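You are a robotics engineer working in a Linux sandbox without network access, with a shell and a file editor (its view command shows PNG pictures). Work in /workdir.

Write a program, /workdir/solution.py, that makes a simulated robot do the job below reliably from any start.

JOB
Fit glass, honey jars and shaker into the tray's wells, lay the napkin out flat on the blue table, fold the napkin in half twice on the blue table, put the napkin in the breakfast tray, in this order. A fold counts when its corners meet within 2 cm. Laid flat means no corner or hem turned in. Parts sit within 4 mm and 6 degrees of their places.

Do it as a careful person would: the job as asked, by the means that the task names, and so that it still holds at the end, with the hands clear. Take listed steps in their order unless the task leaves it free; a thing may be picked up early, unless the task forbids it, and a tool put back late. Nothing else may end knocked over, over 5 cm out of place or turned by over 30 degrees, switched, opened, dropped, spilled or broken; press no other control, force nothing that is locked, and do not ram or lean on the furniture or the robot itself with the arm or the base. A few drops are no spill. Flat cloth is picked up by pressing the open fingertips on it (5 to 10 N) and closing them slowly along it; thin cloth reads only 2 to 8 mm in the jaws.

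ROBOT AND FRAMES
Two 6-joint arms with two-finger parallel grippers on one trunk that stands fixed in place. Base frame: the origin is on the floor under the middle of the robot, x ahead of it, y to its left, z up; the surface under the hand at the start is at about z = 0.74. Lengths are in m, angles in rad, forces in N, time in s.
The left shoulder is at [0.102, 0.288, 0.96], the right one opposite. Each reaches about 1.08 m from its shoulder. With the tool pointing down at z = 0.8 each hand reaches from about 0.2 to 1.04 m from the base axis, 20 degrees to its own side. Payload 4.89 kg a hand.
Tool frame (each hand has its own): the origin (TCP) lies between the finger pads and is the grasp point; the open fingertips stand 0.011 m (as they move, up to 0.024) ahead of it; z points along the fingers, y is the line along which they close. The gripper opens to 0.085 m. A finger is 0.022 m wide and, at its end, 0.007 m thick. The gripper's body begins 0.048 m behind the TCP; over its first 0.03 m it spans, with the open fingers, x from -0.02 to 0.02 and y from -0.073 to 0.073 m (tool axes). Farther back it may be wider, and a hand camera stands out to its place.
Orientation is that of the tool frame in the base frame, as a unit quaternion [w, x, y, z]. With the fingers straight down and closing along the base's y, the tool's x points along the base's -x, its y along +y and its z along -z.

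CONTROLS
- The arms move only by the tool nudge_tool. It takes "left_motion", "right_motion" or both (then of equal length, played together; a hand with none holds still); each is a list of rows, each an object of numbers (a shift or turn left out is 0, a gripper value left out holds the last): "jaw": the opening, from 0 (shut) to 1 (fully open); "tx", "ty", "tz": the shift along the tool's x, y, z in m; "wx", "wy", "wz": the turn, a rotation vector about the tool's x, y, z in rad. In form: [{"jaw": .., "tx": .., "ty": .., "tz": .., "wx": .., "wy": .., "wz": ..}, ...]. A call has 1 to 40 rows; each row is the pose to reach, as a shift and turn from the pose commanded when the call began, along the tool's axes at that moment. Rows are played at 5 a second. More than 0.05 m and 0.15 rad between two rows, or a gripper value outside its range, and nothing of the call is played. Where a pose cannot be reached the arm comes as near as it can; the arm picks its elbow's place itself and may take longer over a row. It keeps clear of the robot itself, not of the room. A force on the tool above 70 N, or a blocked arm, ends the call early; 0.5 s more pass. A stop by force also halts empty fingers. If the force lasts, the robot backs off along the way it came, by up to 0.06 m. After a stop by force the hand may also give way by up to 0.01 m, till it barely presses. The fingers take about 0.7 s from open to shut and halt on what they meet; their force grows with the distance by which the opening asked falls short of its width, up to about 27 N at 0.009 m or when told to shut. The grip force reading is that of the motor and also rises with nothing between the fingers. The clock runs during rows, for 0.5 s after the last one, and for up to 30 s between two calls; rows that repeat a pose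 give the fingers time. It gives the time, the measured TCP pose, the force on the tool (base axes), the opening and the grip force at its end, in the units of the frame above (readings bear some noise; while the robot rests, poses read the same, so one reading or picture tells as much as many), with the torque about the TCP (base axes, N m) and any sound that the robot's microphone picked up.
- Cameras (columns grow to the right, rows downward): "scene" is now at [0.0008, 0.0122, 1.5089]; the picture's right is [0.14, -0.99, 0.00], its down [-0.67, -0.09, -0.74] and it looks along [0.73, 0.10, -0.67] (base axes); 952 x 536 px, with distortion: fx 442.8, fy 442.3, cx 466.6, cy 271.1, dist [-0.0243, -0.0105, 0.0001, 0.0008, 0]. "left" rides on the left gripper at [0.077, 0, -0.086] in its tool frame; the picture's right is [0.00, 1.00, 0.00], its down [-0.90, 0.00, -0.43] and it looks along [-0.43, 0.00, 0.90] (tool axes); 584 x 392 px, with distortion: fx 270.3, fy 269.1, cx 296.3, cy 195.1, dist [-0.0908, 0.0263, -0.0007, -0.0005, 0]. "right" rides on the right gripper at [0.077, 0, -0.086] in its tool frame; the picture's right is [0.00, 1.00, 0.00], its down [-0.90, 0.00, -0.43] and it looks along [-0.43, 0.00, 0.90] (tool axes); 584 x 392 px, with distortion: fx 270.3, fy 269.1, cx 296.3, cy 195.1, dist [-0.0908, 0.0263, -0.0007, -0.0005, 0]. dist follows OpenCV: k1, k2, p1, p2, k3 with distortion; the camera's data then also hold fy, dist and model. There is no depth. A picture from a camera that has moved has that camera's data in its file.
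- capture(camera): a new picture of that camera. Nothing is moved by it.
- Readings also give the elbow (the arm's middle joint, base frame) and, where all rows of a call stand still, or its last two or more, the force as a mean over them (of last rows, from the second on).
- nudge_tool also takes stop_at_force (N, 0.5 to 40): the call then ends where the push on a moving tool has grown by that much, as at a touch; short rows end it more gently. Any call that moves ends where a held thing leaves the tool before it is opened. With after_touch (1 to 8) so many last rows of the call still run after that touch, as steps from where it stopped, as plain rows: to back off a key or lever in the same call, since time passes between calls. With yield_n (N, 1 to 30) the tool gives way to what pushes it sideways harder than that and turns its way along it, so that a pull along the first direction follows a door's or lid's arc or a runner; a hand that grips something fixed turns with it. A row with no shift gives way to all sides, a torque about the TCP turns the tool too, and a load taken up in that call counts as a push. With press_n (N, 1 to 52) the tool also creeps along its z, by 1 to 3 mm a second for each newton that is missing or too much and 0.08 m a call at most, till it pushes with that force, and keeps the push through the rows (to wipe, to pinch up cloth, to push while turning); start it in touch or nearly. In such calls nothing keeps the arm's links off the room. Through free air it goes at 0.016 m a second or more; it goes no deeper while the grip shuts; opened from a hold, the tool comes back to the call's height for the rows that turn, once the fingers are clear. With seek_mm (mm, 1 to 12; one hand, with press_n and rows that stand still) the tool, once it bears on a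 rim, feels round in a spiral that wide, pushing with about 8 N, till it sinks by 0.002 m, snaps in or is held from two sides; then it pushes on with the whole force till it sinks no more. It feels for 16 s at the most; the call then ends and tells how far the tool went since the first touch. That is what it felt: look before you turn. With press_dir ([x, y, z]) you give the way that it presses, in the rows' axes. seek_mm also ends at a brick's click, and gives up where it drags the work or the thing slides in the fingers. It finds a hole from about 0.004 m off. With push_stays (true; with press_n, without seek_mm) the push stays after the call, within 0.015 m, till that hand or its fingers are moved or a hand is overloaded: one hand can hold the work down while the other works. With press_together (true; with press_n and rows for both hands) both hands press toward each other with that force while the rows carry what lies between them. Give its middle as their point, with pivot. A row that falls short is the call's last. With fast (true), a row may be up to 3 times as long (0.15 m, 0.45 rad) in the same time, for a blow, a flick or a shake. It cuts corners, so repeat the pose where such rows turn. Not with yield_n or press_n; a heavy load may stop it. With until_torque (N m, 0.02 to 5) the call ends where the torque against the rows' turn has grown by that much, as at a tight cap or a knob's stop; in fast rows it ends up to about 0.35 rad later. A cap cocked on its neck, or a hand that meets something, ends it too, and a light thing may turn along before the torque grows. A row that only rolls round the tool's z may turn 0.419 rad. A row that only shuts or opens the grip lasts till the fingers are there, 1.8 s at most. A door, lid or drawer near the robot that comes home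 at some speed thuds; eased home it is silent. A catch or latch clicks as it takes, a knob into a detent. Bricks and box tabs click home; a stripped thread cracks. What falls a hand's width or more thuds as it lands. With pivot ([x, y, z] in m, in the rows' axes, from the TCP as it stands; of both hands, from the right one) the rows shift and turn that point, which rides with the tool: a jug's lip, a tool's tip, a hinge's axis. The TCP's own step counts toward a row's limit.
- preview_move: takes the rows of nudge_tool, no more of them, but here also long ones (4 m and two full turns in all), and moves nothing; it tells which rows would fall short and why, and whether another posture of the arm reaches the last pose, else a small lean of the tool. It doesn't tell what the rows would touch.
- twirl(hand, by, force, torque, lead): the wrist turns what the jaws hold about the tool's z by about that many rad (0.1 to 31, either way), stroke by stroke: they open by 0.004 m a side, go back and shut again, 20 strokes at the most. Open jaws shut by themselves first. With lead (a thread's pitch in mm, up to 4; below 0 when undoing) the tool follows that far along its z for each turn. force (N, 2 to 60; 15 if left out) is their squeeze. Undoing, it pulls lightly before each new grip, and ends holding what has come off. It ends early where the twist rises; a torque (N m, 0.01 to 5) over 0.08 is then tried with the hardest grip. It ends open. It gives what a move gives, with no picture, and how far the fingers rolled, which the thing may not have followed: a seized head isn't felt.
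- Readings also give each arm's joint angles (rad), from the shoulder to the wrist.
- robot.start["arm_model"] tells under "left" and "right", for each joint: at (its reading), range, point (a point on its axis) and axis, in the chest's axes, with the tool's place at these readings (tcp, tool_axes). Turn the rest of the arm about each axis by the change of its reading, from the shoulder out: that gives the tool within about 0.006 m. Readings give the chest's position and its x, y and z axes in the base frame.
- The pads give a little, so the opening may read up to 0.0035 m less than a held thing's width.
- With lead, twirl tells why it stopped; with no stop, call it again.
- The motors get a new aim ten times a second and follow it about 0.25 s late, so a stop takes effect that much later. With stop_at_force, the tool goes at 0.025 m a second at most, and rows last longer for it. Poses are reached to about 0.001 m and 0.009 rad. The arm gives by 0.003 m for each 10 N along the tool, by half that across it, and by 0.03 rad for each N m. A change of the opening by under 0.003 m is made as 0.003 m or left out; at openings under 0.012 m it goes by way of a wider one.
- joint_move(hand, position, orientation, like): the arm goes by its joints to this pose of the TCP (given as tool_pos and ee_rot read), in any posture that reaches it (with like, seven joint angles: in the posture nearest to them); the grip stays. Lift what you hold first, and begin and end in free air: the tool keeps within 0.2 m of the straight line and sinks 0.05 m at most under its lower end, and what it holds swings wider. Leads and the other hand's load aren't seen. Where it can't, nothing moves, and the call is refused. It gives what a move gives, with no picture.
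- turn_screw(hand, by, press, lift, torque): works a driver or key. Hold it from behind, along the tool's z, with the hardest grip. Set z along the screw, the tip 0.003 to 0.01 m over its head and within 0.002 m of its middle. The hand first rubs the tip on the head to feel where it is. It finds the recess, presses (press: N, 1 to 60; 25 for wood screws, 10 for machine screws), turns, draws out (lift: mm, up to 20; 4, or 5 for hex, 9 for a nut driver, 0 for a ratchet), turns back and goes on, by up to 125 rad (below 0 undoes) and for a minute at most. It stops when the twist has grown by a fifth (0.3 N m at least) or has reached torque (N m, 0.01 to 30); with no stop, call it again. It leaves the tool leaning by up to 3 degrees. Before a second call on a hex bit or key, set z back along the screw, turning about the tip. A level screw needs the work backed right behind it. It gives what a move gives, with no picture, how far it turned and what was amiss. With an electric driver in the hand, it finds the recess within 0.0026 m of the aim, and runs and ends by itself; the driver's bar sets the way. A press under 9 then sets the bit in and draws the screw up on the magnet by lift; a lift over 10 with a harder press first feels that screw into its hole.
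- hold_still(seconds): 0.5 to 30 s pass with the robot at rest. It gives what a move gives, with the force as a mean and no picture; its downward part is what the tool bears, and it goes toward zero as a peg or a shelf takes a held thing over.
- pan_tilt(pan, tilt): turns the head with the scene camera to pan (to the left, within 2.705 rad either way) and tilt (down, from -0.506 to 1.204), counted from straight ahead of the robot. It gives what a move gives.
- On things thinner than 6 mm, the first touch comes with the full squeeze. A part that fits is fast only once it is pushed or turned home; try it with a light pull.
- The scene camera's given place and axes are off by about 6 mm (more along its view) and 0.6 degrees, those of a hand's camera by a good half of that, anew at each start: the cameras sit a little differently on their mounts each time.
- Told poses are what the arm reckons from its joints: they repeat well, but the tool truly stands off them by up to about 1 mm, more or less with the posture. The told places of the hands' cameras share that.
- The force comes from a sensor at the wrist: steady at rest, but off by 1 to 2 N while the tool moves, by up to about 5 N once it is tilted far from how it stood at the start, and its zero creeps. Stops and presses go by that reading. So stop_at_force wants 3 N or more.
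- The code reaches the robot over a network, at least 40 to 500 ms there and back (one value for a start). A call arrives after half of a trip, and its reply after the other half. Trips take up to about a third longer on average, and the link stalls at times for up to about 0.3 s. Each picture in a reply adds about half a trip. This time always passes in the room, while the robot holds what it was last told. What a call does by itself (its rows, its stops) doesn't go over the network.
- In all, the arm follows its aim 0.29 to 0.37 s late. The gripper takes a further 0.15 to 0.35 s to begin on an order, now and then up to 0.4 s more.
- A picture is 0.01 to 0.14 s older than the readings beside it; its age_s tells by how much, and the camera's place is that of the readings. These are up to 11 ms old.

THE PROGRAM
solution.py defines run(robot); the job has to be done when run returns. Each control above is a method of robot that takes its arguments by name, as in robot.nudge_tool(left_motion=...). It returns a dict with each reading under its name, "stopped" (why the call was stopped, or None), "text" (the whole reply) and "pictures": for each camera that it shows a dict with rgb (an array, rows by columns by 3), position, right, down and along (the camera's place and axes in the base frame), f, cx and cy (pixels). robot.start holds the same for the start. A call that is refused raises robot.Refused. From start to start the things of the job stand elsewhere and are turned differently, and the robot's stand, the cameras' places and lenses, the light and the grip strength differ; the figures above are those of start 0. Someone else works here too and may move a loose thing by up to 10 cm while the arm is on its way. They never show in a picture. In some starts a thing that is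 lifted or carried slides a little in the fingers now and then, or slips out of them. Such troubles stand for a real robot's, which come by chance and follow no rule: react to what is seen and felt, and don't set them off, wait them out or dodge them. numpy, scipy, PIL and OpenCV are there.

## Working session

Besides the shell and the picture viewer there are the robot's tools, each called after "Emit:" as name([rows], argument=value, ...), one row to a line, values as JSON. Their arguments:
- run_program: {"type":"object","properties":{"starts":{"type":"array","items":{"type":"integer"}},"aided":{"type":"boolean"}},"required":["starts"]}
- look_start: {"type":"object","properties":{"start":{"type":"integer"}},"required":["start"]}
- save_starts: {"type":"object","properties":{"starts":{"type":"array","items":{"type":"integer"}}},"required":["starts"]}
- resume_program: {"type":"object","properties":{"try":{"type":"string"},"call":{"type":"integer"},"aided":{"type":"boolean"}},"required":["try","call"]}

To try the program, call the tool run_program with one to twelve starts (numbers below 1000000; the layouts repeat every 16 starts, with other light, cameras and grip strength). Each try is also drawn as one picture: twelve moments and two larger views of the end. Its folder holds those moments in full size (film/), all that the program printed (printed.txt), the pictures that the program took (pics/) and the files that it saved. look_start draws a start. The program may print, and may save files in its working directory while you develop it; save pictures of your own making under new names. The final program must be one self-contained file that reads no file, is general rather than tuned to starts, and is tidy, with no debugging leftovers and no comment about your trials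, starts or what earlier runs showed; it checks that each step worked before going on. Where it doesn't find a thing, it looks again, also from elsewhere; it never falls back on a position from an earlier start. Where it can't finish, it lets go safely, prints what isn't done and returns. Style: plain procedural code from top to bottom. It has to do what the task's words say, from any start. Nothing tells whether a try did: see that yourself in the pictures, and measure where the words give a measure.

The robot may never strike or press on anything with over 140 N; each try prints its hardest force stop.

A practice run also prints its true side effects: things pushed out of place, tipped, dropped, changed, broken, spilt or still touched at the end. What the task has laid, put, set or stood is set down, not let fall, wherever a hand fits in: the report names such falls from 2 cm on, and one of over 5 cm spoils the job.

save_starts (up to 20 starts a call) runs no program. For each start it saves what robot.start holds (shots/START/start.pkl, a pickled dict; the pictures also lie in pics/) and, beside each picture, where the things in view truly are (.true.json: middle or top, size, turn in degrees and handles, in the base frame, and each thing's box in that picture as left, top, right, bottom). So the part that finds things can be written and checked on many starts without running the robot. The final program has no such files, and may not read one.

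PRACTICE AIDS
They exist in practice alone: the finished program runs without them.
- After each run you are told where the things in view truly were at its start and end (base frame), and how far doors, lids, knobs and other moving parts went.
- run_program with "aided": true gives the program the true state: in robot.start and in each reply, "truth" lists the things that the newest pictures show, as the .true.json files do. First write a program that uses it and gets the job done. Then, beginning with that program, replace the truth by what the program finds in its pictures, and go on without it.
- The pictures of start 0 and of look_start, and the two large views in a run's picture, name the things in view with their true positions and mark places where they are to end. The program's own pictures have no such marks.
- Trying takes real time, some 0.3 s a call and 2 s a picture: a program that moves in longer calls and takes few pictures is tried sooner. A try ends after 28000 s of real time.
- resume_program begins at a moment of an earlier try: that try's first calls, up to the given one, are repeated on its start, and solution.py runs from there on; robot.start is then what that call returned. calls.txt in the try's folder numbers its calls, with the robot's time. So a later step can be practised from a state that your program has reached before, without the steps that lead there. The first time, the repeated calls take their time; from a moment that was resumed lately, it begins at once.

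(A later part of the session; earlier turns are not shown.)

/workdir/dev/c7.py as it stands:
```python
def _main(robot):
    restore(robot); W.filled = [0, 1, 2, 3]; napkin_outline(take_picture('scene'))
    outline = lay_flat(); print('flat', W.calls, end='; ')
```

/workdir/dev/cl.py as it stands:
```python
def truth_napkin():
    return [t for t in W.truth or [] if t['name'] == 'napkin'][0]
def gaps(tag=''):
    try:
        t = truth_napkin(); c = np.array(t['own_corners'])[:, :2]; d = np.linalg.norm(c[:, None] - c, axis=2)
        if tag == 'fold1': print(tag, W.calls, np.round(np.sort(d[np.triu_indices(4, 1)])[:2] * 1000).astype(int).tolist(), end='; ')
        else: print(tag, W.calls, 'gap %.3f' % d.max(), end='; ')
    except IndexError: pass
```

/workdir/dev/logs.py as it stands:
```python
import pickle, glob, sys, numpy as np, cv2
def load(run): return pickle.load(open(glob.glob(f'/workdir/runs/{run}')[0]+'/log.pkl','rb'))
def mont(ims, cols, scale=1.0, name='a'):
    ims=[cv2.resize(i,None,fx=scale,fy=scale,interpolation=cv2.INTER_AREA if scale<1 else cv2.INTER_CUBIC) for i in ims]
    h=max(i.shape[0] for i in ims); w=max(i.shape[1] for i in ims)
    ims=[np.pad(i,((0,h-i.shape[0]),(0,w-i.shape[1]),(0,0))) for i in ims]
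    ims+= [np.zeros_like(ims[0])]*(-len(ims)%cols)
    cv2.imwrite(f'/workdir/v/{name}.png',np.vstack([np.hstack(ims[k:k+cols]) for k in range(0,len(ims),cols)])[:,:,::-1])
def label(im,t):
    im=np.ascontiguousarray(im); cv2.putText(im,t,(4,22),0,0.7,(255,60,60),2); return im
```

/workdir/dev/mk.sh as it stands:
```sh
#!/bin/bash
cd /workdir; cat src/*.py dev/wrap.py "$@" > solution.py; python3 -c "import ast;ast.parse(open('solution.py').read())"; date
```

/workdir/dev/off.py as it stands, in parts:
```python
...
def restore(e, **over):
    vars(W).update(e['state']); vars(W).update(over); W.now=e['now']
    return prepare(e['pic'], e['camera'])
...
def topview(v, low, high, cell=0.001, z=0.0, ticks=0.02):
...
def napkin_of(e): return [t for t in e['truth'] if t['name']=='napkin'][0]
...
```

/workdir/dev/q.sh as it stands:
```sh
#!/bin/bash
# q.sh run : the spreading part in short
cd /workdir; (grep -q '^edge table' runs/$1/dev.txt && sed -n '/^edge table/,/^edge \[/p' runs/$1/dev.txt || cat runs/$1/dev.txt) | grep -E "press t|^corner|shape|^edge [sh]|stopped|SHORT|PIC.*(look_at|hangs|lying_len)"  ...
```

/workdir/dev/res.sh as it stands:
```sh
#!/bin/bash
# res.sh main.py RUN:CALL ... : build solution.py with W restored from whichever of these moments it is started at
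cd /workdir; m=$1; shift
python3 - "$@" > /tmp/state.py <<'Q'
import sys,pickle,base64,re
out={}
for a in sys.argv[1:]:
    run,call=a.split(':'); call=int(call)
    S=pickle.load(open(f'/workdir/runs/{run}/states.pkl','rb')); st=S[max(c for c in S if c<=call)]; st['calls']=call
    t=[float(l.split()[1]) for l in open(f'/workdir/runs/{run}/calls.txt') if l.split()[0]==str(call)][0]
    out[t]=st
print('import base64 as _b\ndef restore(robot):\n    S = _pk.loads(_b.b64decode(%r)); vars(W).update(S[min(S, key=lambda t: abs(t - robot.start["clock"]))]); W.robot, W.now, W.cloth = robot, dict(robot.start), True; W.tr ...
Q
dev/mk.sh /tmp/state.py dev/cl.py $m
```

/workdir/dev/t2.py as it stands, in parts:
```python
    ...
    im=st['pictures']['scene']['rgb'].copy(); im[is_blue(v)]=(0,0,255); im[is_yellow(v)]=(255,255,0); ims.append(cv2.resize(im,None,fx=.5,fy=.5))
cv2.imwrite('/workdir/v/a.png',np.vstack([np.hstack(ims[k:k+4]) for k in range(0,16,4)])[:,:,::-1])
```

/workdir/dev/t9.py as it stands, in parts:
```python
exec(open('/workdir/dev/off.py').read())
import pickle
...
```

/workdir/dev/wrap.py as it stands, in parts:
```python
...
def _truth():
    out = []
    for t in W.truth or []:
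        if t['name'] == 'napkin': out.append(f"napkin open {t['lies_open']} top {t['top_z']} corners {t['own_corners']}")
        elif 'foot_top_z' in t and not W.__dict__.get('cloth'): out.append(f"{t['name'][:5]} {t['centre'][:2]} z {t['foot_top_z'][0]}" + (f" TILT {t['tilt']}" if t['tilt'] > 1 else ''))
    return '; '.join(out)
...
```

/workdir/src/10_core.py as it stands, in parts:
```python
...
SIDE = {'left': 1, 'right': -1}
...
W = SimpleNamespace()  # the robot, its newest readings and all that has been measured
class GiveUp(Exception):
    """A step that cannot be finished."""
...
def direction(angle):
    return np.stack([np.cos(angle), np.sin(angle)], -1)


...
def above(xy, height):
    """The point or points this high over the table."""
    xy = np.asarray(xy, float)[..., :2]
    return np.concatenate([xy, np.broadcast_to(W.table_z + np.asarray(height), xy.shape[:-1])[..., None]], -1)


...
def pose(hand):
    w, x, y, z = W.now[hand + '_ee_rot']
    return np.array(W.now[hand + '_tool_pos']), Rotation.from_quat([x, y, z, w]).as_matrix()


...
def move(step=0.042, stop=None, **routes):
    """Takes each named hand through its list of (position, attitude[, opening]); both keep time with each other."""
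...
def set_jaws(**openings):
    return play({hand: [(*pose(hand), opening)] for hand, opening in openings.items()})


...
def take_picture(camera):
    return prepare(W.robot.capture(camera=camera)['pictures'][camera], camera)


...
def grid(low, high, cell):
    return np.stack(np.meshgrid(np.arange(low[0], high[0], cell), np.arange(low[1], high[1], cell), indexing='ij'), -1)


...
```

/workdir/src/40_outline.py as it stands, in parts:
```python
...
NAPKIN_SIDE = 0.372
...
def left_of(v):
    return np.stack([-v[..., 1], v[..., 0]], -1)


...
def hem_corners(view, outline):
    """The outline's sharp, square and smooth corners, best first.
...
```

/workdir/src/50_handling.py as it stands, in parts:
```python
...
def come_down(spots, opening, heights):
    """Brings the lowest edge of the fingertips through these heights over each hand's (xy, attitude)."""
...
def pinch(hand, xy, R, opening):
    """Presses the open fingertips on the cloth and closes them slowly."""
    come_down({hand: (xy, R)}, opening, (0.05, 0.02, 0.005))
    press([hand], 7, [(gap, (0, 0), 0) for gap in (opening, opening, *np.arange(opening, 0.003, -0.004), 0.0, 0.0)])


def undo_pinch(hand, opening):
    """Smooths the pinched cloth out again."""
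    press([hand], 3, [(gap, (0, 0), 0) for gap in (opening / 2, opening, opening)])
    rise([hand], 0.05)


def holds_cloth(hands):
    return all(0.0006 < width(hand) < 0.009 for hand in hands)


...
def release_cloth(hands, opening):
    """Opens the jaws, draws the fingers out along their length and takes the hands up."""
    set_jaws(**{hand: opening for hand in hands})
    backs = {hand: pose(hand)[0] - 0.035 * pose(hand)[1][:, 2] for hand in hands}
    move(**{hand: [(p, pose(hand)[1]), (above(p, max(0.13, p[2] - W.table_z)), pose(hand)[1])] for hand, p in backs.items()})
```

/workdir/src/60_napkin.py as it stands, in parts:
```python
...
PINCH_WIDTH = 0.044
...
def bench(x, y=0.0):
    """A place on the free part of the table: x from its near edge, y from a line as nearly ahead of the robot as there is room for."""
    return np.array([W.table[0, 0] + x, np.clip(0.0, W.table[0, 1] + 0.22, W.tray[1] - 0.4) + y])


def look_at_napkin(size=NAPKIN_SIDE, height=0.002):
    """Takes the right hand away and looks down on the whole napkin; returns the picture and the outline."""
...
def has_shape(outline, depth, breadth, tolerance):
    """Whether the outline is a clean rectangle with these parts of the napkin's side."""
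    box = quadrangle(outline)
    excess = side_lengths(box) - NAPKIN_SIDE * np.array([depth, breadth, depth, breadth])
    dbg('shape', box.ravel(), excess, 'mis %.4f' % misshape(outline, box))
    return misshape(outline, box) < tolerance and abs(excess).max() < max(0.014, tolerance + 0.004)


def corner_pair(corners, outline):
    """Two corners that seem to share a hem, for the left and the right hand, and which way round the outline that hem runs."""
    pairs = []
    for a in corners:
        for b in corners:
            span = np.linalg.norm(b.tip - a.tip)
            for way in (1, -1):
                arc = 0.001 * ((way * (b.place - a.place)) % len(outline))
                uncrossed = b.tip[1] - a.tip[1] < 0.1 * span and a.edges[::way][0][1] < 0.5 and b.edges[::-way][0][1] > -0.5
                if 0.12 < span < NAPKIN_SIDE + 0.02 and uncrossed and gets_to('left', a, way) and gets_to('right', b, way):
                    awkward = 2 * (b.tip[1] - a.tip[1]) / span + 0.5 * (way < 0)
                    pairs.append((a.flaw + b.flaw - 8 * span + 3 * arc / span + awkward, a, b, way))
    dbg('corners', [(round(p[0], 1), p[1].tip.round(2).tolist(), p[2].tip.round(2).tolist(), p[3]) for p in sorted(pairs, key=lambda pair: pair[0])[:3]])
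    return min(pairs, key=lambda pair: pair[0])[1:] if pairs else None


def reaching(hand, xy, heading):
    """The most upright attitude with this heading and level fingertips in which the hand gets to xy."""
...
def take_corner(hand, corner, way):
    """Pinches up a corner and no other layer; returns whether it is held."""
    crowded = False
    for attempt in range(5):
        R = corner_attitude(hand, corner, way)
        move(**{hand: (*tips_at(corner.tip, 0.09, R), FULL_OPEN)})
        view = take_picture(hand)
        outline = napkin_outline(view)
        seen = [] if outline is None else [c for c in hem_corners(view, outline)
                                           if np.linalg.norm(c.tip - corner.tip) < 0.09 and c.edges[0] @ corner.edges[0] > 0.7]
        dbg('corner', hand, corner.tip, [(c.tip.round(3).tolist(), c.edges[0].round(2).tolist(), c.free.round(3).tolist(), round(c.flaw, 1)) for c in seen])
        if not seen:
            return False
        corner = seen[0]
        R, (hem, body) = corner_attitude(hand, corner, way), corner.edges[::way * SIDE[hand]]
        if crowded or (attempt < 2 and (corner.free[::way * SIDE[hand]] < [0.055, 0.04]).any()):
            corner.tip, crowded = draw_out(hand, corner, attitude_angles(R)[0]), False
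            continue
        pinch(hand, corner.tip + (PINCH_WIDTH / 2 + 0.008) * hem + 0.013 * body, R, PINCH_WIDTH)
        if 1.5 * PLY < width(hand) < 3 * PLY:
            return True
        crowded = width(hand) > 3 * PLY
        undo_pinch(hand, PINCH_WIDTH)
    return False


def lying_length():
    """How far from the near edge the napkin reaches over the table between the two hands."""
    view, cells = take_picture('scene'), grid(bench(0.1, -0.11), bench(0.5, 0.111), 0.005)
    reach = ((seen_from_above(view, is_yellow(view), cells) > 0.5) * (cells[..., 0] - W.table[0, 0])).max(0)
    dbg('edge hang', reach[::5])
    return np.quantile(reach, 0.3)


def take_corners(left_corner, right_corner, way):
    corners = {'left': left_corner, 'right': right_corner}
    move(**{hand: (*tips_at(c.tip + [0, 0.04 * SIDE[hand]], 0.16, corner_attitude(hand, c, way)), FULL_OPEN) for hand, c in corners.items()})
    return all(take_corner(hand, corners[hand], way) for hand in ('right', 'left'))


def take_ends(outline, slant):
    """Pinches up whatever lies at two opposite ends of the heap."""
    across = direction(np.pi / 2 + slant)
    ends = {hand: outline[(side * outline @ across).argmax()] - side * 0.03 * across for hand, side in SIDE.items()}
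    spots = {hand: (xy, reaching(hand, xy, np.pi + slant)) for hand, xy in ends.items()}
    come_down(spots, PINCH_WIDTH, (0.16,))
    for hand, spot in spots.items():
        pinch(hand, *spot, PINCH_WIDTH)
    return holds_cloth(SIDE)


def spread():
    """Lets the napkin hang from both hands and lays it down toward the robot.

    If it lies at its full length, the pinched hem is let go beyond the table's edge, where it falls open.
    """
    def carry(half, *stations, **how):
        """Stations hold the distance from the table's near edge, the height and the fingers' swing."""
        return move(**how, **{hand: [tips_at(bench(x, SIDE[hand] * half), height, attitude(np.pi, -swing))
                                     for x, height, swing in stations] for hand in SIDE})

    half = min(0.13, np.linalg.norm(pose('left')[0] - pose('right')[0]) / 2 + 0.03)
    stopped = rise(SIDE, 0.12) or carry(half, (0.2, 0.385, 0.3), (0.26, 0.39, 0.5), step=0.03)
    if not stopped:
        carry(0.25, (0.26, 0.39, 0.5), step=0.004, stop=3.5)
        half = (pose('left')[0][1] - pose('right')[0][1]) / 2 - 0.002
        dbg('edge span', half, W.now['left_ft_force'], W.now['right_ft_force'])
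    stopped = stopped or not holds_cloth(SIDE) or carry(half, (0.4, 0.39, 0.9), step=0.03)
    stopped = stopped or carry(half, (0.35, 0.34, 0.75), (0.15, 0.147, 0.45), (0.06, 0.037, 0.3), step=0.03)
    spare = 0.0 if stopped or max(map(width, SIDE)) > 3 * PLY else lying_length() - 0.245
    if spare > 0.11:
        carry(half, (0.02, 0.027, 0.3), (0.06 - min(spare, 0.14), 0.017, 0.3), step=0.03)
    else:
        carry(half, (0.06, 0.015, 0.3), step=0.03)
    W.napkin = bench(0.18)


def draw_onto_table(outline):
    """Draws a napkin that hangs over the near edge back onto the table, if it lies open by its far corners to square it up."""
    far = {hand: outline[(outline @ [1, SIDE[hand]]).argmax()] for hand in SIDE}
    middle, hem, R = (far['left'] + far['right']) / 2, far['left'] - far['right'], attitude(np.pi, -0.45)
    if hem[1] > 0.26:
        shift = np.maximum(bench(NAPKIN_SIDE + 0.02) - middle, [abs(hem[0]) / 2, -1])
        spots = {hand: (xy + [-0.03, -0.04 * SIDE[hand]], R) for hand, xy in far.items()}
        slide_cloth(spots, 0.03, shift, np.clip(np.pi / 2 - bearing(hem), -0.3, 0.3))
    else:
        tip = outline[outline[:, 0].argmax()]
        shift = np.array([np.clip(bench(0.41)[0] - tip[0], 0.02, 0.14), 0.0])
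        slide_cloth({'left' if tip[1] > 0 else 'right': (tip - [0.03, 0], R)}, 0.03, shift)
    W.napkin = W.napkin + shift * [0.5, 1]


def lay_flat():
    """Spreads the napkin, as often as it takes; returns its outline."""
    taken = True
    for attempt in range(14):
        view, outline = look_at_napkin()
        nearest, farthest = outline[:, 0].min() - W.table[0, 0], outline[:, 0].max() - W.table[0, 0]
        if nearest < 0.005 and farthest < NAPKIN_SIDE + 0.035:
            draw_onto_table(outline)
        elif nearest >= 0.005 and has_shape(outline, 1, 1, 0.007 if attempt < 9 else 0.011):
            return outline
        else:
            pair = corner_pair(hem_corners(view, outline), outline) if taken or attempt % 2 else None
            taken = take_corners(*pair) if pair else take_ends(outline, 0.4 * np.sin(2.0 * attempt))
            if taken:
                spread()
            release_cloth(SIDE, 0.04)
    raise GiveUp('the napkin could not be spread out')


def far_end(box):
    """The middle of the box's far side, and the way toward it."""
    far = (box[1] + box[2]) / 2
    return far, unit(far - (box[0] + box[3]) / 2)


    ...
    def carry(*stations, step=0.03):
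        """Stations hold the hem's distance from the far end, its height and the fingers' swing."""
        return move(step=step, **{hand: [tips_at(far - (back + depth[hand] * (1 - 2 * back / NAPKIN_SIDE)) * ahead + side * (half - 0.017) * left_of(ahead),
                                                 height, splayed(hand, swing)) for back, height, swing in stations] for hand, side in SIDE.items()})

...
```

```bash
cd /workdir; dev/q.sh 047_start7 200 | tail -n +31 | grep -v "^shape" | cut -c1-118
```

```text
[194] 15 press  r .0023 
corner left [.6147,.1882] []
[200] PIC 15 left look_at_napkin  .78 top .765  [[.589,.072,.733],[.675,-.271,.752],[.907,-.245,.741],[.842,.123,.741]
[202] 17 press  l .0296 r .0304 
[205] PIC 16 left look_at_napkin  .83 top .756  [[.726,.174,.742],[.75,-.191,.746],[.992,-.191,.741],[.985,.181,.741]]
[208] 15 press  l .0043 
[210] 15 press  r .002 
edge span .2272 [.0,-2.1,.0] [1.5,1.6,.1]
[216] PIC 17 scene lying_length  .36 top .791  [[.699,.243,.782],[.732,-.036,.743],[.655,-.229,.775],[.825,.023,.741]]
edge hang [.12,.15,.17,.185,.205,.235,.225,.195,.17]
[221] PIC 18 left look_at_napkin  .37 top .769  [[.697,.231,.741],[.731,-.035,.744],[.647,-.236,.742],[.821,.026,.741]
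 [((6.2),[.82,.03],[.62,-.23],-1),((6.8),[.7,.24],[.82,.03],-1),((7.0),[.82,.03],[.66,-.23],-1)]
corner right [.6169,-.2349] []
[228] PIC 20 left look_at_napkin  .37 top .769  [[.697,.231,.741],[.731,-.035,.744],[.647,-.236,.742],[.821,.026,.741]
[231] 15 press  l .0023 
[233] 15 press  r .0072 
edge span .2292 [.1,-1.8,-.2] [1.9,2.3,-.2]
[239] PIC 21 scene lying_length  .42 top .793  [[.675,.238,.767],[.606,-.015,.742],[.662,-.231,.776],[.845,.018,.741]]
edge hang [.155,.175,.195,.22,.24,.255,.235,.205,.175]
[244] PIC 22 left look_at_napkin  .45 top .771  [[.671,.247,.741],[.605,-.01,.741],[.656,-.241,.743],[.844,.021,.741]]
[246] 30 press  l .0299 r .0299 
[249] PIC 23 left look_at_napkin  .44 top .771  [[.985,.246,.741],[.902,-.016,.741],[.977,-.247,.741],[1.137,.039,.741
 []
[252] 15 press  l .0023 
[254] 15 press  r .002 
edge span .2321 [.3,-2.5,-.2] [1.9,2.2,-.2]
[260] PIC 24 scene lying_length  .35 top .795  [[.662,.242,.76],[.64,-.027,.741],[.649,-.232,.774],[.823,.0,.741]]
edge hang [.135,.16,.185,.205,.23,.22,.195,.17,.145]
[262] 1 set_jaws  l .0397 r .0365 stopped in row 1 (right hand): the force on the tool passed its limit at 70 N (the r
[265] PIC 25 left look_at_napkin  .38 top .77  [[.645,.255,.741],[.64,-.021,.74],[.64,-.236,.742],[.822,.005,.741]]
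 [((8.1),[.82,.0],[.62,-.23],-1),((8.1),[.61,.23],[.82,.0],-1),((9.0),[.82,.0],[.64,-.24],-1)]
corner right [.6193,-.2292] [([.618,-.229],[1.0,-.08],[.036,.063],(6.4))]
[270] 10 press  r .0 
corner right [.625,-.2685] []
[277] PIC 28 left look_at_napkin  .4 top .77  [[.651,.224,.741],[.641,-.043,.74],[.645,-.278,.741],[.82,-.007,.741]]
[280] 15 press  l .0023 
[282] 15 press  r .0029 
edge span .2222 [-.1,-1.6,.3] [1.4,1.9,.2]
[288] PIC 29 scene lying_length  .31 top .818  [[.698,.226,.795],[.719,.001,.741],[.645,-.223,.785],[.82,.048,.741]]
edge hang [.14,.145,.165,.19,.205,.21,.23,.215,.185]
[293] PIC 30 left look_at_napkin  .34 top .768  [[.696,.231,.741],[.72,-.001,.741],[.646,-.222,.767],[.82,.049,.741]]
 [((6.7),[.71,.23],[.82,.05],-1),((7.4),[.82,.05],[.65,-.23],-1),((1.3),[.63,.23],[.82,.05],-1)]
corner right [.8195,.0498] [([.819,.048],[-.77,.63],[.07,.054],(1.5))]
[298] 15 press  r .0023 
corner left [.7063,.2314] [([.709,.214],[-.88,.47],[.046,.036],(3.3))]
[302] 12 press  l .0 
corner left [.7661,.1873] [([.737,.226],[-1.0,-.05],[.027,.034],(3.8)),([.742,.193],[-.36,.93],[.035,.045],(5.2))]
[307] 11 press  l .0 
corner left [.7774,.1873] [([.777,.202],[-.92,.38],[.07,.037],(2.0))]
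[312] 15 press  l .0023 
edge span .145 [.0,-.9,.4] [1.8,1.8,-.2]
[318] PIC 35 scene lying_length  .61 top .793  [[.671,.144,.765],[.85,.078,.741],[.925,-.172,.743],[.672,-.153,.766]]
edge hang [.335,.33,.325,.315,.305,.305,.3,.3,.285]
[323] PIC 36 left look_at_napkin  .63 top .768  [[.676,.135,.745],[.85,.078,.741],[.925,-.172,.743],[.674,-.172,.742]]
 [((4.1),[.6,.13],[.62,-.19],1),((4.5),[.62,-.19],[.93,-.17],1),((4.5),[.86,.11],[.93,-.17],-1)]
corner right [.6167,-.185] [([.618,-.186],[1.0,.08],[.07,.055],(2.6))]
[328] 15 press  r .0067 
[329] 3 press  r .0444 
corner right [.6181,-.186] [([.617,-.189],[.99,.13],[.07,.059],(1.7))]
[334] 11 press  r .0 
corner right [.625,-.237] [([.627,-.236],[.97,.24],[.07,.067],(1.4))]
[339] 15 press  r .0032 
[340] 3 press  r .0441 
corner right [.627,-.2365] [([.628,-.24],[.96,.26],[.07,.056],(1.6))]
[345] 11 press  r .0 
corner right [.625,-.2917] [([.625,-.292],[.96,.29],[.07,.07],(1.1))]
[350] 15 press  r .0035 
[351] 3 press  r .0444 
[356] PIC 42 left look_at_napkin  .66 top .756  [[.6,-.039,.602],[.807,.042,.741],[.914,-.213,.743],[.682,-.275,.742]]
[358] 18 press  l .0304 r .0299 
```

```bash
cd /workdir; python3 - <<'E'
exec(open('/workdir/dev/off.py').read())
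import pickle
from PIL import Image
L=pickle.load(open('/workdir/runs/047_start7/log.pkl','rb')); ims=[]
for i,e in enumerate(L):
    if e['tag'].startswith('look_at'):
        v=restore(e); im,to=topview(v,(0.56,-0.38),(1.06,0.3),cell=0.0022,ticks=0)
        for c in napkin_of(e)['own_corners']: cv2.circle(im,to(c),3,(255,0,0),1)
        cv2.putText(im,str(i),(3,14),0,0.5,(255,255,255)); ims.append(im)
ims+= [0*ims[0]]*(-len(ims)%4)
Image.fromarray(np.vstack([np.hstack(ims[k:k+4]) for k in range(0,len(ims),4)])).save('/workdir/v/a.png')
E
```

```text
(no output)
```

View /workdir/v/a.png

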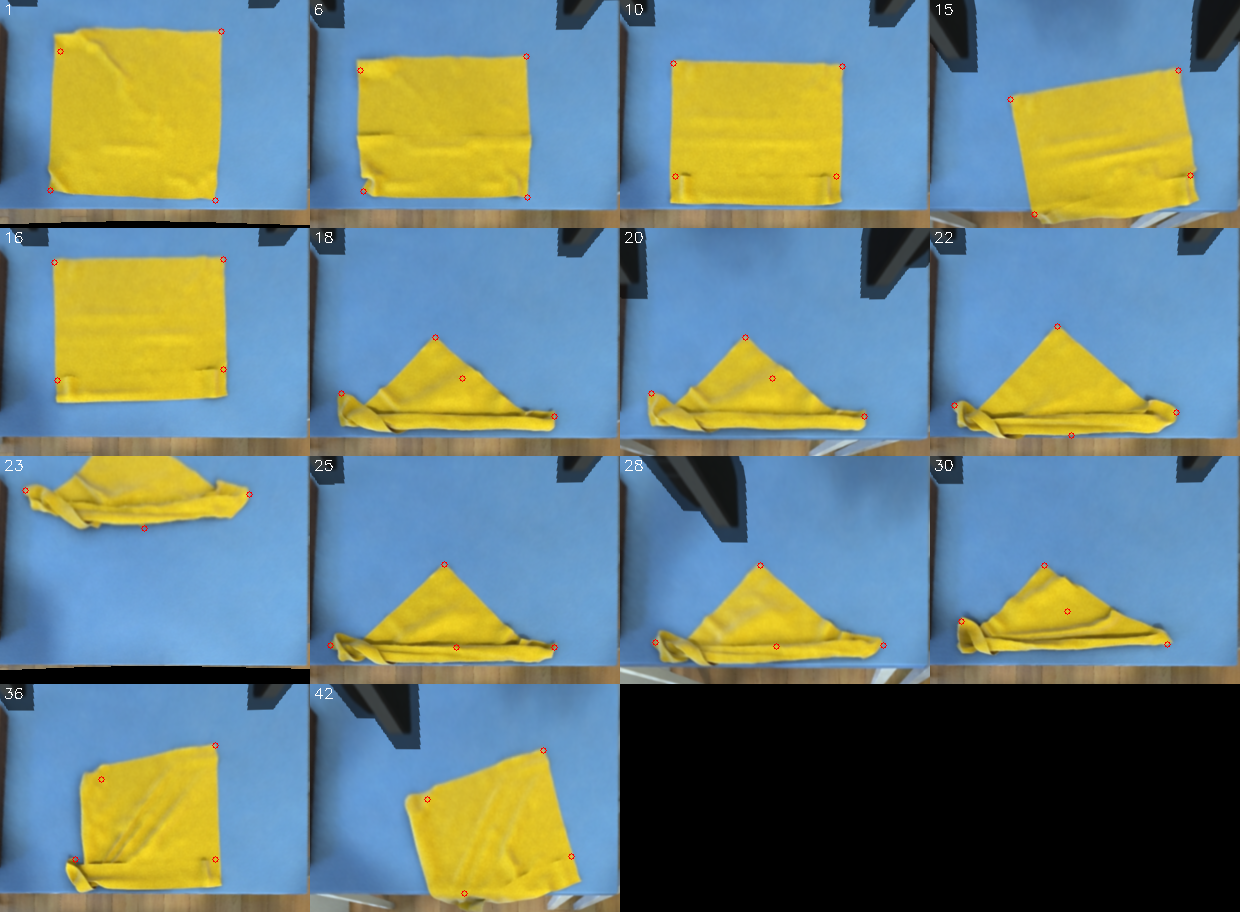

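```bash
cd /workdir; python3 - <<'E'
f='src/60_napkin.py'; s=open(f).read()
a=s.index('    stopped = stopped or carry(half, (0.35, 0.34'); b=s.index('    W.napkin = bench(0.18)')
s=s[:a]+'''    stopped = stopped or carry(half, (0.35, 0.34, 0.75), (0.15, 0.147, 0.45), (0.06, 0.037, 0.3), (0.02, 0.027, 0.3), step=0.03)
    spare = -0.06 if stopped else np.clip(lying_length() - 0.235, -0.06, 0.1)
    carry(half, (0.02 - spare, 0.017, 0.3), step=0.03)
'''+s[b:]
s=s.replace("If it lies at its full length, the pinched hem is let go beyond the table's edge, where it falls open.","The pinched hem is let go beyond the table's edge, where it falls open, as long as enough of the napkin stays on the table.")
a=s.index('def take_ends'); b=s.index('def spread()')
s=s[:a]+'''def take_ends(outline, attempt):
    """Pinches up whatever lies at two ends of the heap, other ends with each attempt."""
    slant = 0.45 * np.sin(2.0 * attempt)
    across, polygon = direction(np.pi / 2 + slant), (1000 * outline[::4]).astype(np.float32)
    cells = np.array([xy for xy in grid(outline.min(0), np.minimum(outline.max(0), bench(0.39, 1)), 0.006).reshape(-1, 2)
                      if all(cv2.pointPolygonTest(polygon, 1000 * (xy + s * 0.024 * across), True) > 5 for s in (1, -1))])
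    if not len(cells):
        return False
    for aside in (0.7 * (-1) ** attempt, 0.0):
        ends = {hand: cells[(cells @ (side * across + aside * left_of(across))).argmax()] for hand, side in SIDE.items()}
        if (ends['left'] - ends['right']) @ across > 0.14:
            break
    spots = {hand: (xy, reaching(hand, xy, np.pi + slant)) for hand, xy in ends.items()}
    if come_down(spots, PINCH_WIDTH, (0.16,)):
        return False
    for hand, spot in spots.items():
        pinch(hand, *spot, PINCH_WIDTH)
    return holds_cloth(SIDE)


'''+s[b:]
s=s.replace("    if hem[1] > 0.26:\n","    if hem[1] > 0.26 and outline[:, 0].max() - middle[0] < 0.07:\n")
a=s.index('def lay_flat'); b=s.index('def far_end')
s=s[:a]+'''def lay_flat():
    """Spreads the napkin, as often as it takes; returns its outline."""
    misses, W.thick_corners = 0, []
    for attempt in range(20):
        view, outline = look_at_napkin()
        nearest, farthest = outline[:, 0].min() - W.table[0, 0], outline[:, 0].max() - W.table[0, 0]
        if nearest < 0.005 and farthest < NAPKIN_SIDE + 0.035:
            draw_onto_table(outline)
        elif nearest >= 0.005 and has_shape(outline, 1, 1, 0.007 if attempt < 12 else 0.01):
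            return outline
        else:
            pair = corner_pair(hem_corners(view, outline), outline) if misses < 3 else None
            if take_corners(*pair) if pair else take_ends(outline, attempt):
                misses, W.thick_corners = 0, []
                spread()
            else:
                misses += 1
            release_cloth(SIDE, 0.04)
    raise GiveUp('the napkin could not be spread out')


'''+s[b:]
s=s.replace('''                    pairs.append((a.flaw + b.flaw - 8 * span + 3 * arc / span + awkward, a, b, way))
''','''                    tried = sum(np.linalg.norm(tip - corner.tip) < 0.05 for tip in W.thick_corners for corner in (a, b))
                    pairs.append((a.flaw + b.flaw - 8 * span + 3 * arc / span + awkward + 4 * tried, a, b, way))
''')
s=s.replace('''        if not seen:
            return False
''','''        if not seen:
            break
''')
s=s.replace('''        undo_pinch(hand, PINCH_WIDTH)
    return False
''','''        undo_pinch(hand, PINCH_WIDTH)
    W.missed_corners.append(corner.tip)
    return False
''')
s=s.replace('thick_corners','missed_corners')
open(f,'w').write(s)
E
dev/res.sh dev/c7.py 047_start7:204 047_start7:264 047_start7:322; sed -n '/^\[20[34]\]/p;/^\[26[34]\]/p' runs/047_start7/dev.txt | cut -c1-80
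```

```text
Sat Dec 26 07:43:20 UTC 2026
[203] nudge 2 rise t 386.2  l [0.9388, 0.146, 0.8432] w 0.0296 r [0.9559, -0.145
[204] nudge 13 look_at_napkin t 389.7  l [0.6847, -0.0255, 1.1672] w 0.0853 r [0
[263] nudge 3 release_cloth t 559.7  l [0.6384, 0.2314, 0.8691] w 0.0397 r [0.63
[264] nudge 10 look_at_napkin t 562.8  l [0.663, 0.0012, 1.1677] w 0.0853 r [0.5
```

Emit:
resume_program(try="047_start7", call=204, aided=true)

```text
start 7: the program ran to its end; ended at 460 s after 28 calls; force stops 0; side effects: none; picture: runs/048_start7/film.png
truly, at the start (base frame, m): breakfast tray middle [0.826, 0.418, 0.755], turned 177.0 degrees; juice glass middle [0.902, 0.219, 0.783], turned -95.0 degrees; honey jar middle [0.783, 0.238, 0.77], turned -75.0 degrees; honey jar middle [0.894, 0.091, 0.77], turned -116.0 degrees; salt shaker middle [0.773, 0.12, 0.773], turned -110.0 degrees; napkin middle [0.823, -0.12, 0.759], its own corners [[0.855, -0.084, 0.74], [0.915, -0.179, 0.743], [0.846, -0.227, 0.741], [0.706, -0.003, 0.742]], 25% lying open; blue table top [0.89, 0.1, 0.74], turned 0.0 degrees; breakfast tray top [0.788, 0.419, 0.746], turned 177.0 degrees
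truly, at the end (base frame, m): breakfast tray middle [0.826, 0.418, 0.755], turned 177.0 degrees; juice glass middle [0.942, 0.325, 0.789], turned -89.0 degrees; honey jar middle [0.946, 0.392, 0.776], turned -130.0 degrees; honey jar middle [0.948, 0.453, 0.776], turned -145.0 degrees; salt shaker middle [0.951, 0.509, 0.779], turned -24.0 degrees; napkin middle [0.802, 0.0, 0.741], its own corners [[0.614, 0.185, 0.744], [0.615, -0.187, 0.741], [0.988, -0.186, 0.741], [0.987, 0.186, 0.741]], 100% lying open; blue table top [0.89, 0.1, 0.74], turned 0.0 degrees; breakfast tray top [0.788, 0.419, 0.746], turned 177.0 degrees
flat 232;
```

Emit:
resume_program(try="047_start7", call=264, aided=true)

```text
start 7: the program ran to its end; ended at 840 s after 125 calls; force stops 1, the hardest at 70 N; side effects: napkin on the floor; picture: runs/049_start7/film.png
truly, at the start (base frame, m): breakfast tray middle [0.826, 0.418, 0.755], turned 177.0 degrees; juice glass middle [0.902, 0.219, 0.783], turned -95.0 degrees; honey jar middle [0.783, 0.238, 0.77], turned -75.0 degrees; honey jar middle [0.894, 0.091, 0.77], turned -116.0 degrees; salt shaker middle [0.773, 0.12, 0.773], turned -110.0 degrees; napkin middle [0.823, -0.12, 0.759], its own corners [[0.855, -0.084, 0.74], [0.915, -0.179, 0.743], [0.846, -0.227, 0.741], [0.706, -0.003, 0.742]], 25% lying open; blue table top [0.89, 0.1, 0.74], turned 0.0 degrees; breakfast tray top [0.788, 0.419, 0.746], turned 177.0 degrees
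truly, at the end (base frame, m): breakfast tray middle [0.826, 0.418, 0.755], turned 177.0 degrees; juice glass middle [0.942, 0.325, 0.789], turned -89.0 degrees; honey jar middle [0.946, 0.392, 0.776], turned -130.0 degrees; honey jar middle [0.948, 0.453, 0.776], turned -145.0 degrees; salt shaker middle [0.951, 0.509, 0.779], turned -24.0 degrees; napkin middle [0.652, 0.052, 0.008], its own corners [[0.714, 0.297, 0.004], [0.58, 0.099, 0.001], [0.605, -0.199, 0.007], [0.819, 0.006, 0.022]], 54% lying open; blue table top [0.89, 0.1, 0.74], turned 0.0 degrees; breakfast tray top [0.788, 0.419, 0.746], turned 177.0 degrees
GIVEUP the napkin was not found
```

```bash
cd /workdir; cat > dev/tops.py <<'E'
exec(open('/workdir/dev/off.py').read())
import pickle
from PIL import Image
ims=[]
for r in sys.argv[1:]:
    L=pickle.load(open(f'/workdir/runs/{r}/log.pkl','rb'))
    for i,e in enumerate(L):
        if e['tag'].startswith('look_at') and e['camera']=='left':
            v=restore(e); im,to=topview(v,(0.56,-0.38),(1.06,0.3),cell=0.0028,ticks=0)
            try:
                for c in napkin_of(e)['own_corners']: cv2.circle(im,to(c),3,(255,0,0),1)
            except Exception: pass
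            cv2.putText(im,r[:3]+':'+str(i),(3,14),0,0.5,(255,255,255)); ims.append(im)
ims+= [0*ims[0]]*(-len(ims)%5)
Image.fromarray(np.vstack([np.hstack(ims[k:k+5]) for k in range(0,len(ims),5)])).save('/workdir/v/a.png')
E
python3 dev/tops.py 048_start7 049_start7; for r in 048 049; do dev/q.sh ${r}_start7 200 | grep -E "PIC|hang|mis" | cut -c1-100; done
```

```text
[207] PIC 1 left look_at_napkin  .83 top .756  [[.726,.174,.742],[.75,-.191,.746],[.992,-.191,.741],
shape [-.0643,-.0021,-.0602,.0013] mis .0040
[222] PIC 4 scene lying_length  .78 top .796  [[.651,.168,.766],[.652,-.164,.781],[.891,-.194,.741],
edge hang [.315,.31,.315,.31,.31,.315,.315,.315,.315]
[227] PIC 5 left look_at_napkin  .6 top .745  [[.584,.179,.586],[.588,-.183,.585],[.813,-.19,.741],[
[232] PIC 6 left look_at_napkin  1.0 top .746  [[.614,.185,.744],[.615,-.187,.741],[.988,-.186,.741]
shape [.0034,-.0022,.0018,-.0027] mis .0030
[267] PIC 1 left look_at_napkin  .38 top .77  [[.645,.255,.741],[.64,-.021,.74],[.64,-.236,.742],[.8
shape [-.0675,-.0837,-.3493,.0996] mis .0323
[303] PIC 8 scene lying_length  .69 top .785  [[.64,.128,.776],[.836,.143,.741],[.894,-.143,.754],[.
edge hang [.325,.32,.315,.305,.3,.29,.29,.29,.29]
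[308] PIC 9 left look_at_napkin  .3 top .755  [[.628,.157,.496],[.695,.127,.741],[.709,-.168,.753],[
[313] PIC 10 left look_at_napkin  .89 top .755  [[.614,.15,.741],[.966,.138,.741],[.985,-.157,.753],
shape [.006,-.0455,-.0036,-.0304] mis .0093
[349] PIC 17 left look_at_napkin  .87 top .757  [[.608,.137,.741],[.958,.137,.741],[.969,-.171,.754]
[350] PIC 18 scene look_at_napkin  .87 top .757  [[.608,.137,.741],[.958,.137,.741],[.969,-.171,.754
[352] PIC 19 left look_at_napkin  .87 top .757  [[.608,.137,.741],[.958,.137,.741],[.969,-.171,.754]
shape [-.0017,-.0384,-.0075,-.0425] mis .0134
[377] PIC 24 scene lying_length  .68 top .779  [[.858,.165,.755],[.608,.129,.762],[.637,-.129,.76],[
edge hang [.34,.33,.33,.33,.32,.32,.32,.31,.3]
[382] PIC 25 left look_at_napkin  .54 top .033  [[.714,.297,.004],[.58,.099,.001],[.605,-.199,.007],
[383] PIC 26 scene look_at_napkin  .54 top .033  [[.714,.297,.004],[.58,.099,.001],[.605,-.199,.007]
[385] PIC 27 left look_at_napkin  .54 top .033  [[.714,.297,.004],[.58,.099,.001],[.605,-.199,.007],
[387] PIC 28 left look_at_napkin  .54 top .033  [[.714,.297,.004],[.58,.099,.001],[.605,-.199,.007],
[389] PIC 29 left look_at_napkin  .54 top .033  [[.714,.297,.004],[.58,.099,.001],[.605,-.199,.007],
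```

```bash
cd /workdir; sed -n '/^\[37[4-9]\]/p;/^\[38[01]\]/p' runs/049_start7/dev.txt | cut -c1-150; cat > dev/c10.py <<'E'
def _main(robot):
    restore(robot)
    take_picture('scene'); set_jaws(left=0.04, right=0.04); take_picture('scene'); take_picture('left')
    robot.hold_still(seconds=2); take_picture('scene')
    backs = {hand: pose(hand)[0] - 0.035 * pose(hand)[1][:, 2] for hand in SIDE}
    move(**{hand: (p, pose(hand)[1]) for hand, p in backs.items()}); take_picture('scene')
    move(**{hand: (above(p, 0.13), pose(hand)[1]) for hand, p in backs.items()}); take_picture('scene')
E
dev/res.sh dev/c10.py 049_start7:378
```

```text
[374] nudge 31 carry t 817.2 {'stop_at_force': 3.5} l [0.8435, 0.1307, 1.1523] w 0.0032 r [0.8426, -0.129, 1.152] w 0.0023 stopped in row 3 (right han
[375] nudge 5 carry t 819.0  l [0.9754, 0.1289, 1.145] w 0.0029 r [0.9757, -0.1289, 1.1438] w 0.0023 
[376] nudge 20 carry t 823.9  l [0.6082, 0.1295, 0.789] w 0.0029 r [0.6102, -0.1275, 0.7878] w 0.002 
[377] PIC 24 scene lying_length<spread<lay_flat napkin open 0.68 top 0.779 corners [[0.858, 0.165, 0.755], [0.608, 0.129, 0.762], [0.637, -0.129, 0.76
[378] nudge 3 carry t 825.9  l [0.5269, 0.1275, 0.7798] w 0.0029 r [0.527, -0.128, 0.7795] w 0.002 
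[379] nudge 1 set_jaws t 827.3  l [0.527, 0.1276, 0.7797] w 0.04 r [0.527, -0.128, 0.7796] w 0.04 
[380] nudge 3 release_cloth t 829.6  l [0.5166, 0.1276, 0.8693] w 0.04 r [0.5173, -0.1275, 0.8689] w 0.04 
[381] nudge 9 look_at_napkin t 832.2  l [0.6635, 0.0007, 1.1666] w 0.0853 r [0.5515, -0.4491, 1.0408] w 0.0853 
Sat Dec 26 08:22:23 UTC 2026
```

Emit:
resume_program(try="049_start7", call=378, aided=true)

```text
start 7: the program ran to its end; ended at 836 s after 10 calls; force stops 0; side effects: napkin on the floor; picture: runs/050_start7/film.png
truly, at the start (base frame, m): breakfast tray middle [0.826, 0.418, 0.755], turned 177.0 degrees; juice glass middle [0.902, 0.219, 0.783], turned -95.0 degrees; honey jar middle [0.783, 0.238, 0.77], turned -75.0 degrees; honey jar middle [0.894, 0.091, 0.77], turned -116.0 degrees; salt shaker middle [0.773, 0.12, 0.773], turned -110.0 degrees; napkin middle [0.823, -0.12, 0.759], its own corners [[0.855, -0.084, 0.74], [0.915, -0.179, 0.743], [0.846, -0.227, 0.741], [0.706, -0.003, 0.742]], 25% lying open; blue table top [0.89, 0.1, 0.74], turned 0.0 degrees; breakfast tray top [0.788, 0.419, 0.746], turned 177.0 degrees
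truly, at the end (base frame, m): breakfast tray middle [0.826, 0.418, 0.755], turned 177.0 degrees; juice glass middle [0.942, 0.325, 0.789], turned -89.0 degrees; honey jar middle [0.946, 0.392, 0.776], turned -130.0 degrees; honey jar middle [0.948, 0.453, 0.776], turned -145.0 degrees; salt shaker middle [0.951, 0.509, 0.779], turned -24.0 degrees; napkin middle [0.655, 0.056, 0.008], its own corners [[0.719, 0.3, 0.003], [0.581, 0.129, 0.003], [0.585, -0.184, 0.004], [0.821, -0.027, 0.003]], 48% lying open; blue table top [0.89, 0.1, 0.74], turned 0.0 degrees; breakfast tray top [0.788, 0.419, 0.746], turned 177.0 degrees
```

```bash
cd /workdir; grep PIC runs/050_start7/dev.txt | sed -E 's/, /,/g; s/0\././g' | cut -c1-170; python3 - <<'E'
import pickle,numpy as np
from PIL import Image
L=pickle.load(open('/workdir/runs/050_start7/log.pkl','rb'))
ims=[np.array(Image.fromarray(L[i]['pic']['rgb'][150:450,380:700]).resize((400,375))) for i in (0,1,3,4,5)]+[np.array(Image.fromarray(L[2]['pic']['rgb']).resize((400,375)))]
Image.fromarray(np.vstack([np.hstack(ims[:3]),np.hstack(ims[3:])])).save('v/a.png')
E
```

```text
[379] PIC 0 scene  napkin open .73 top .77 corners [[.796,.173,.761],[.527,.127,.753],[.553,-.129,.752],[.825,-.133,.762]]
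[381] PIC 1 scene  napkin open .51 top .763 corners [[.762,.223,.741],[.579,.182,.546],[.597,-.168,.569],[.784,-.136,.763]]
[382] PIC 2 left  napkin open .41 top .762 corners [[.733,.223,.741],[.61,.185,.516],[.58,-.163,.535],[.75,-.138,.762]]
[384] PIC 3 scene  napkin open .48 top .035 corners [[.719,.3,.003],[.581,.129,.003],[.585,-.184,.004],[.821,-.027,.003]]
[386] PIC 4 scene  napkin open .48 top .035 corners [[.719,.3,.003],[.581,.129,.003],[.585,-.184,.004],[.821,-.027,.003]]
[388] PIC 5 scene  napkin open .48 top .035 corners [[.719,.3,.003],[.581,.129,.003],[.585,-.184,.004],[.821,-.027,.003]]
```

View /workdir/v/a.png

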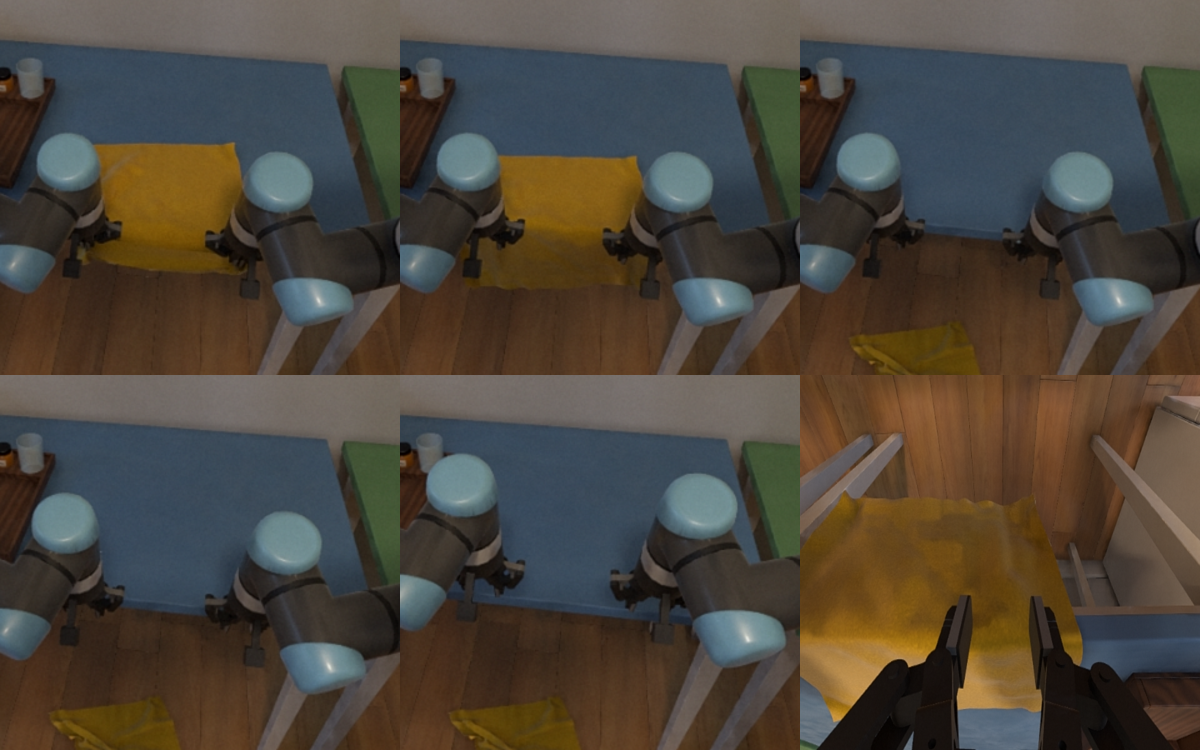

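```bash
cd /workdir; python3 - <<'E'
f='src/60_napkin.py'; s=open(f).read()
a=s.index('    stopped = stopped or carry(half, (0.35, 0.34'); b=s.index('    W.napkin = bench(0.18)')
s=s[:a]+'''    stopped = stopped or carry(half, (0.35, 0.34, 0.75), (0.15, 0.147, 0.45), (0.06, 0.037, 0.3), (-0.02, 0.024, 0.3), step=0.03)
    spare = -0.1 if stopped else np.clip(lying_length() - 0.275, -0.1, 0.06)
    carry(half, (-0.02 - spare, 0.017, 0.3), step=0.03)
'''+s[b:]
open(f,'w').write(s)
E
python3 dev/tops.py 049_start7; dev/q.sh 049_start7 200 | grep -vE "PIC|hang|mis" | cut -c1-110 | head -48
```

```text
 [((6.8),[.61,.23],[.82,.0],-1),((7.1),[.82,.0],[.64,-.24],-1),((7.9),[.82,.0],[.62,-.23],-1)]
corner right [.8196,.0038] [([.821,.004],[-.7,.71],[.07,.07],(1.7))]
[272] 15 press  r .0023 
corner left [.6092,.2339] [([.627,.237],[.01,-1.0],[.039,.041],(5.8))]
[276] 11 press  l .0 
corner left [.625,.1873] [([.626,.206],[.22,-.98],[.046,.033],(2.6))]
[281] 9 press  l .0 
corner left [.625,.1873] [([.628,.206],[.18,-.98],[.044,.038],(3.0))]
[286] 15 press  l .0035 
[287] 3 press  l .0444 
corner left [.6281,.206] [([.631,.204],[.3,-.96],[.038,.035],(2.8))]
[292] 9 press  l .0 
corner left [.625,.1873] [([.627,.199],[.32,-.95],[.041,.034],(3.0))]
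[297] 15 press  l .0023 
edge span .142 [.3,-2.1,-.2] [1.3,2.5,.0]
[310] 27 press  l .0299 r .0304 
 [((.9),[.62,.18],[.62,-.16],1),((3.4),[1.0,.16],[.99,-.16],-1),((7.9),[.62,.18],[.62,-.16],-1)]
corner right [.621,-.1553] [([.62,-.159],[1.0,.0],[.07,.07],(.9))]
[318] 15 press  r .0029 
corner left [.6187,.1824] [([.604,.162],[-.01,-1.0],[.031,.07],(1.6))]
[322] 10 press  l .0 
corner left [.625,.1873] [([.611,.165],[.03,-1.0],[.031,.068],(2.0))]
[327] 9 press  l .0 
corner left [.625,.1873] [([.611,.166],[.03,-1.0],[.07,.07],(1.7))]
[332] 15 press  l .0043 
[333] 3 press  l .0444 
corner left [.6114,.1663] [([.606,.157],[.09,-1.0],[.033,.07],(1.4))]
[338] 10 press  l .0 
corner left [.625,.1873] [([.609,.164],[.06,-1.0],[.07,.07],(1.6))]
[343] 15 press  l .0032 
[344] 3 press  l .0441 
 [((3.6),[.99,.15],[.98,-.17],-1),((4.8),[.63,-.15],[.98,-.17],1),((7.0),[.61,.17],[.63,-.15],1)]
corner right [.9771,-.1746] [([.975,-.174],[.08,1.0],[.067,.07],(2.8))]
[357] 15 press  r .0023 
corner left [.9904,.1528] [([.991,.138],[-.99,.16],[.07,.038],(3.0))]
[360] 9 come_down  l .0  SHORT left  row 6 (row 6: joint 3 at its end (1 is at the shoulder); short by .005 m 
[361] 10 press  l .0 
corner left [.975,.1732] [([.992,.138],[-.99,.17],[.07,.039],(3.3))]
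[365] 9 come_down  l .0  SHORT left  row 6 (row 6: joint 3 at its end (1 is at the shoulder); short by .007 m 
[366] 10 press  l .0 
corner left [.975,.1721] [([.992,.137],[-.98,.17],[.07,.038],(3.2))]
[371] 15 press  l .0029 
edge span .1279 [-1.3,-3.5,.2] [1.9,4.2,.0]
```

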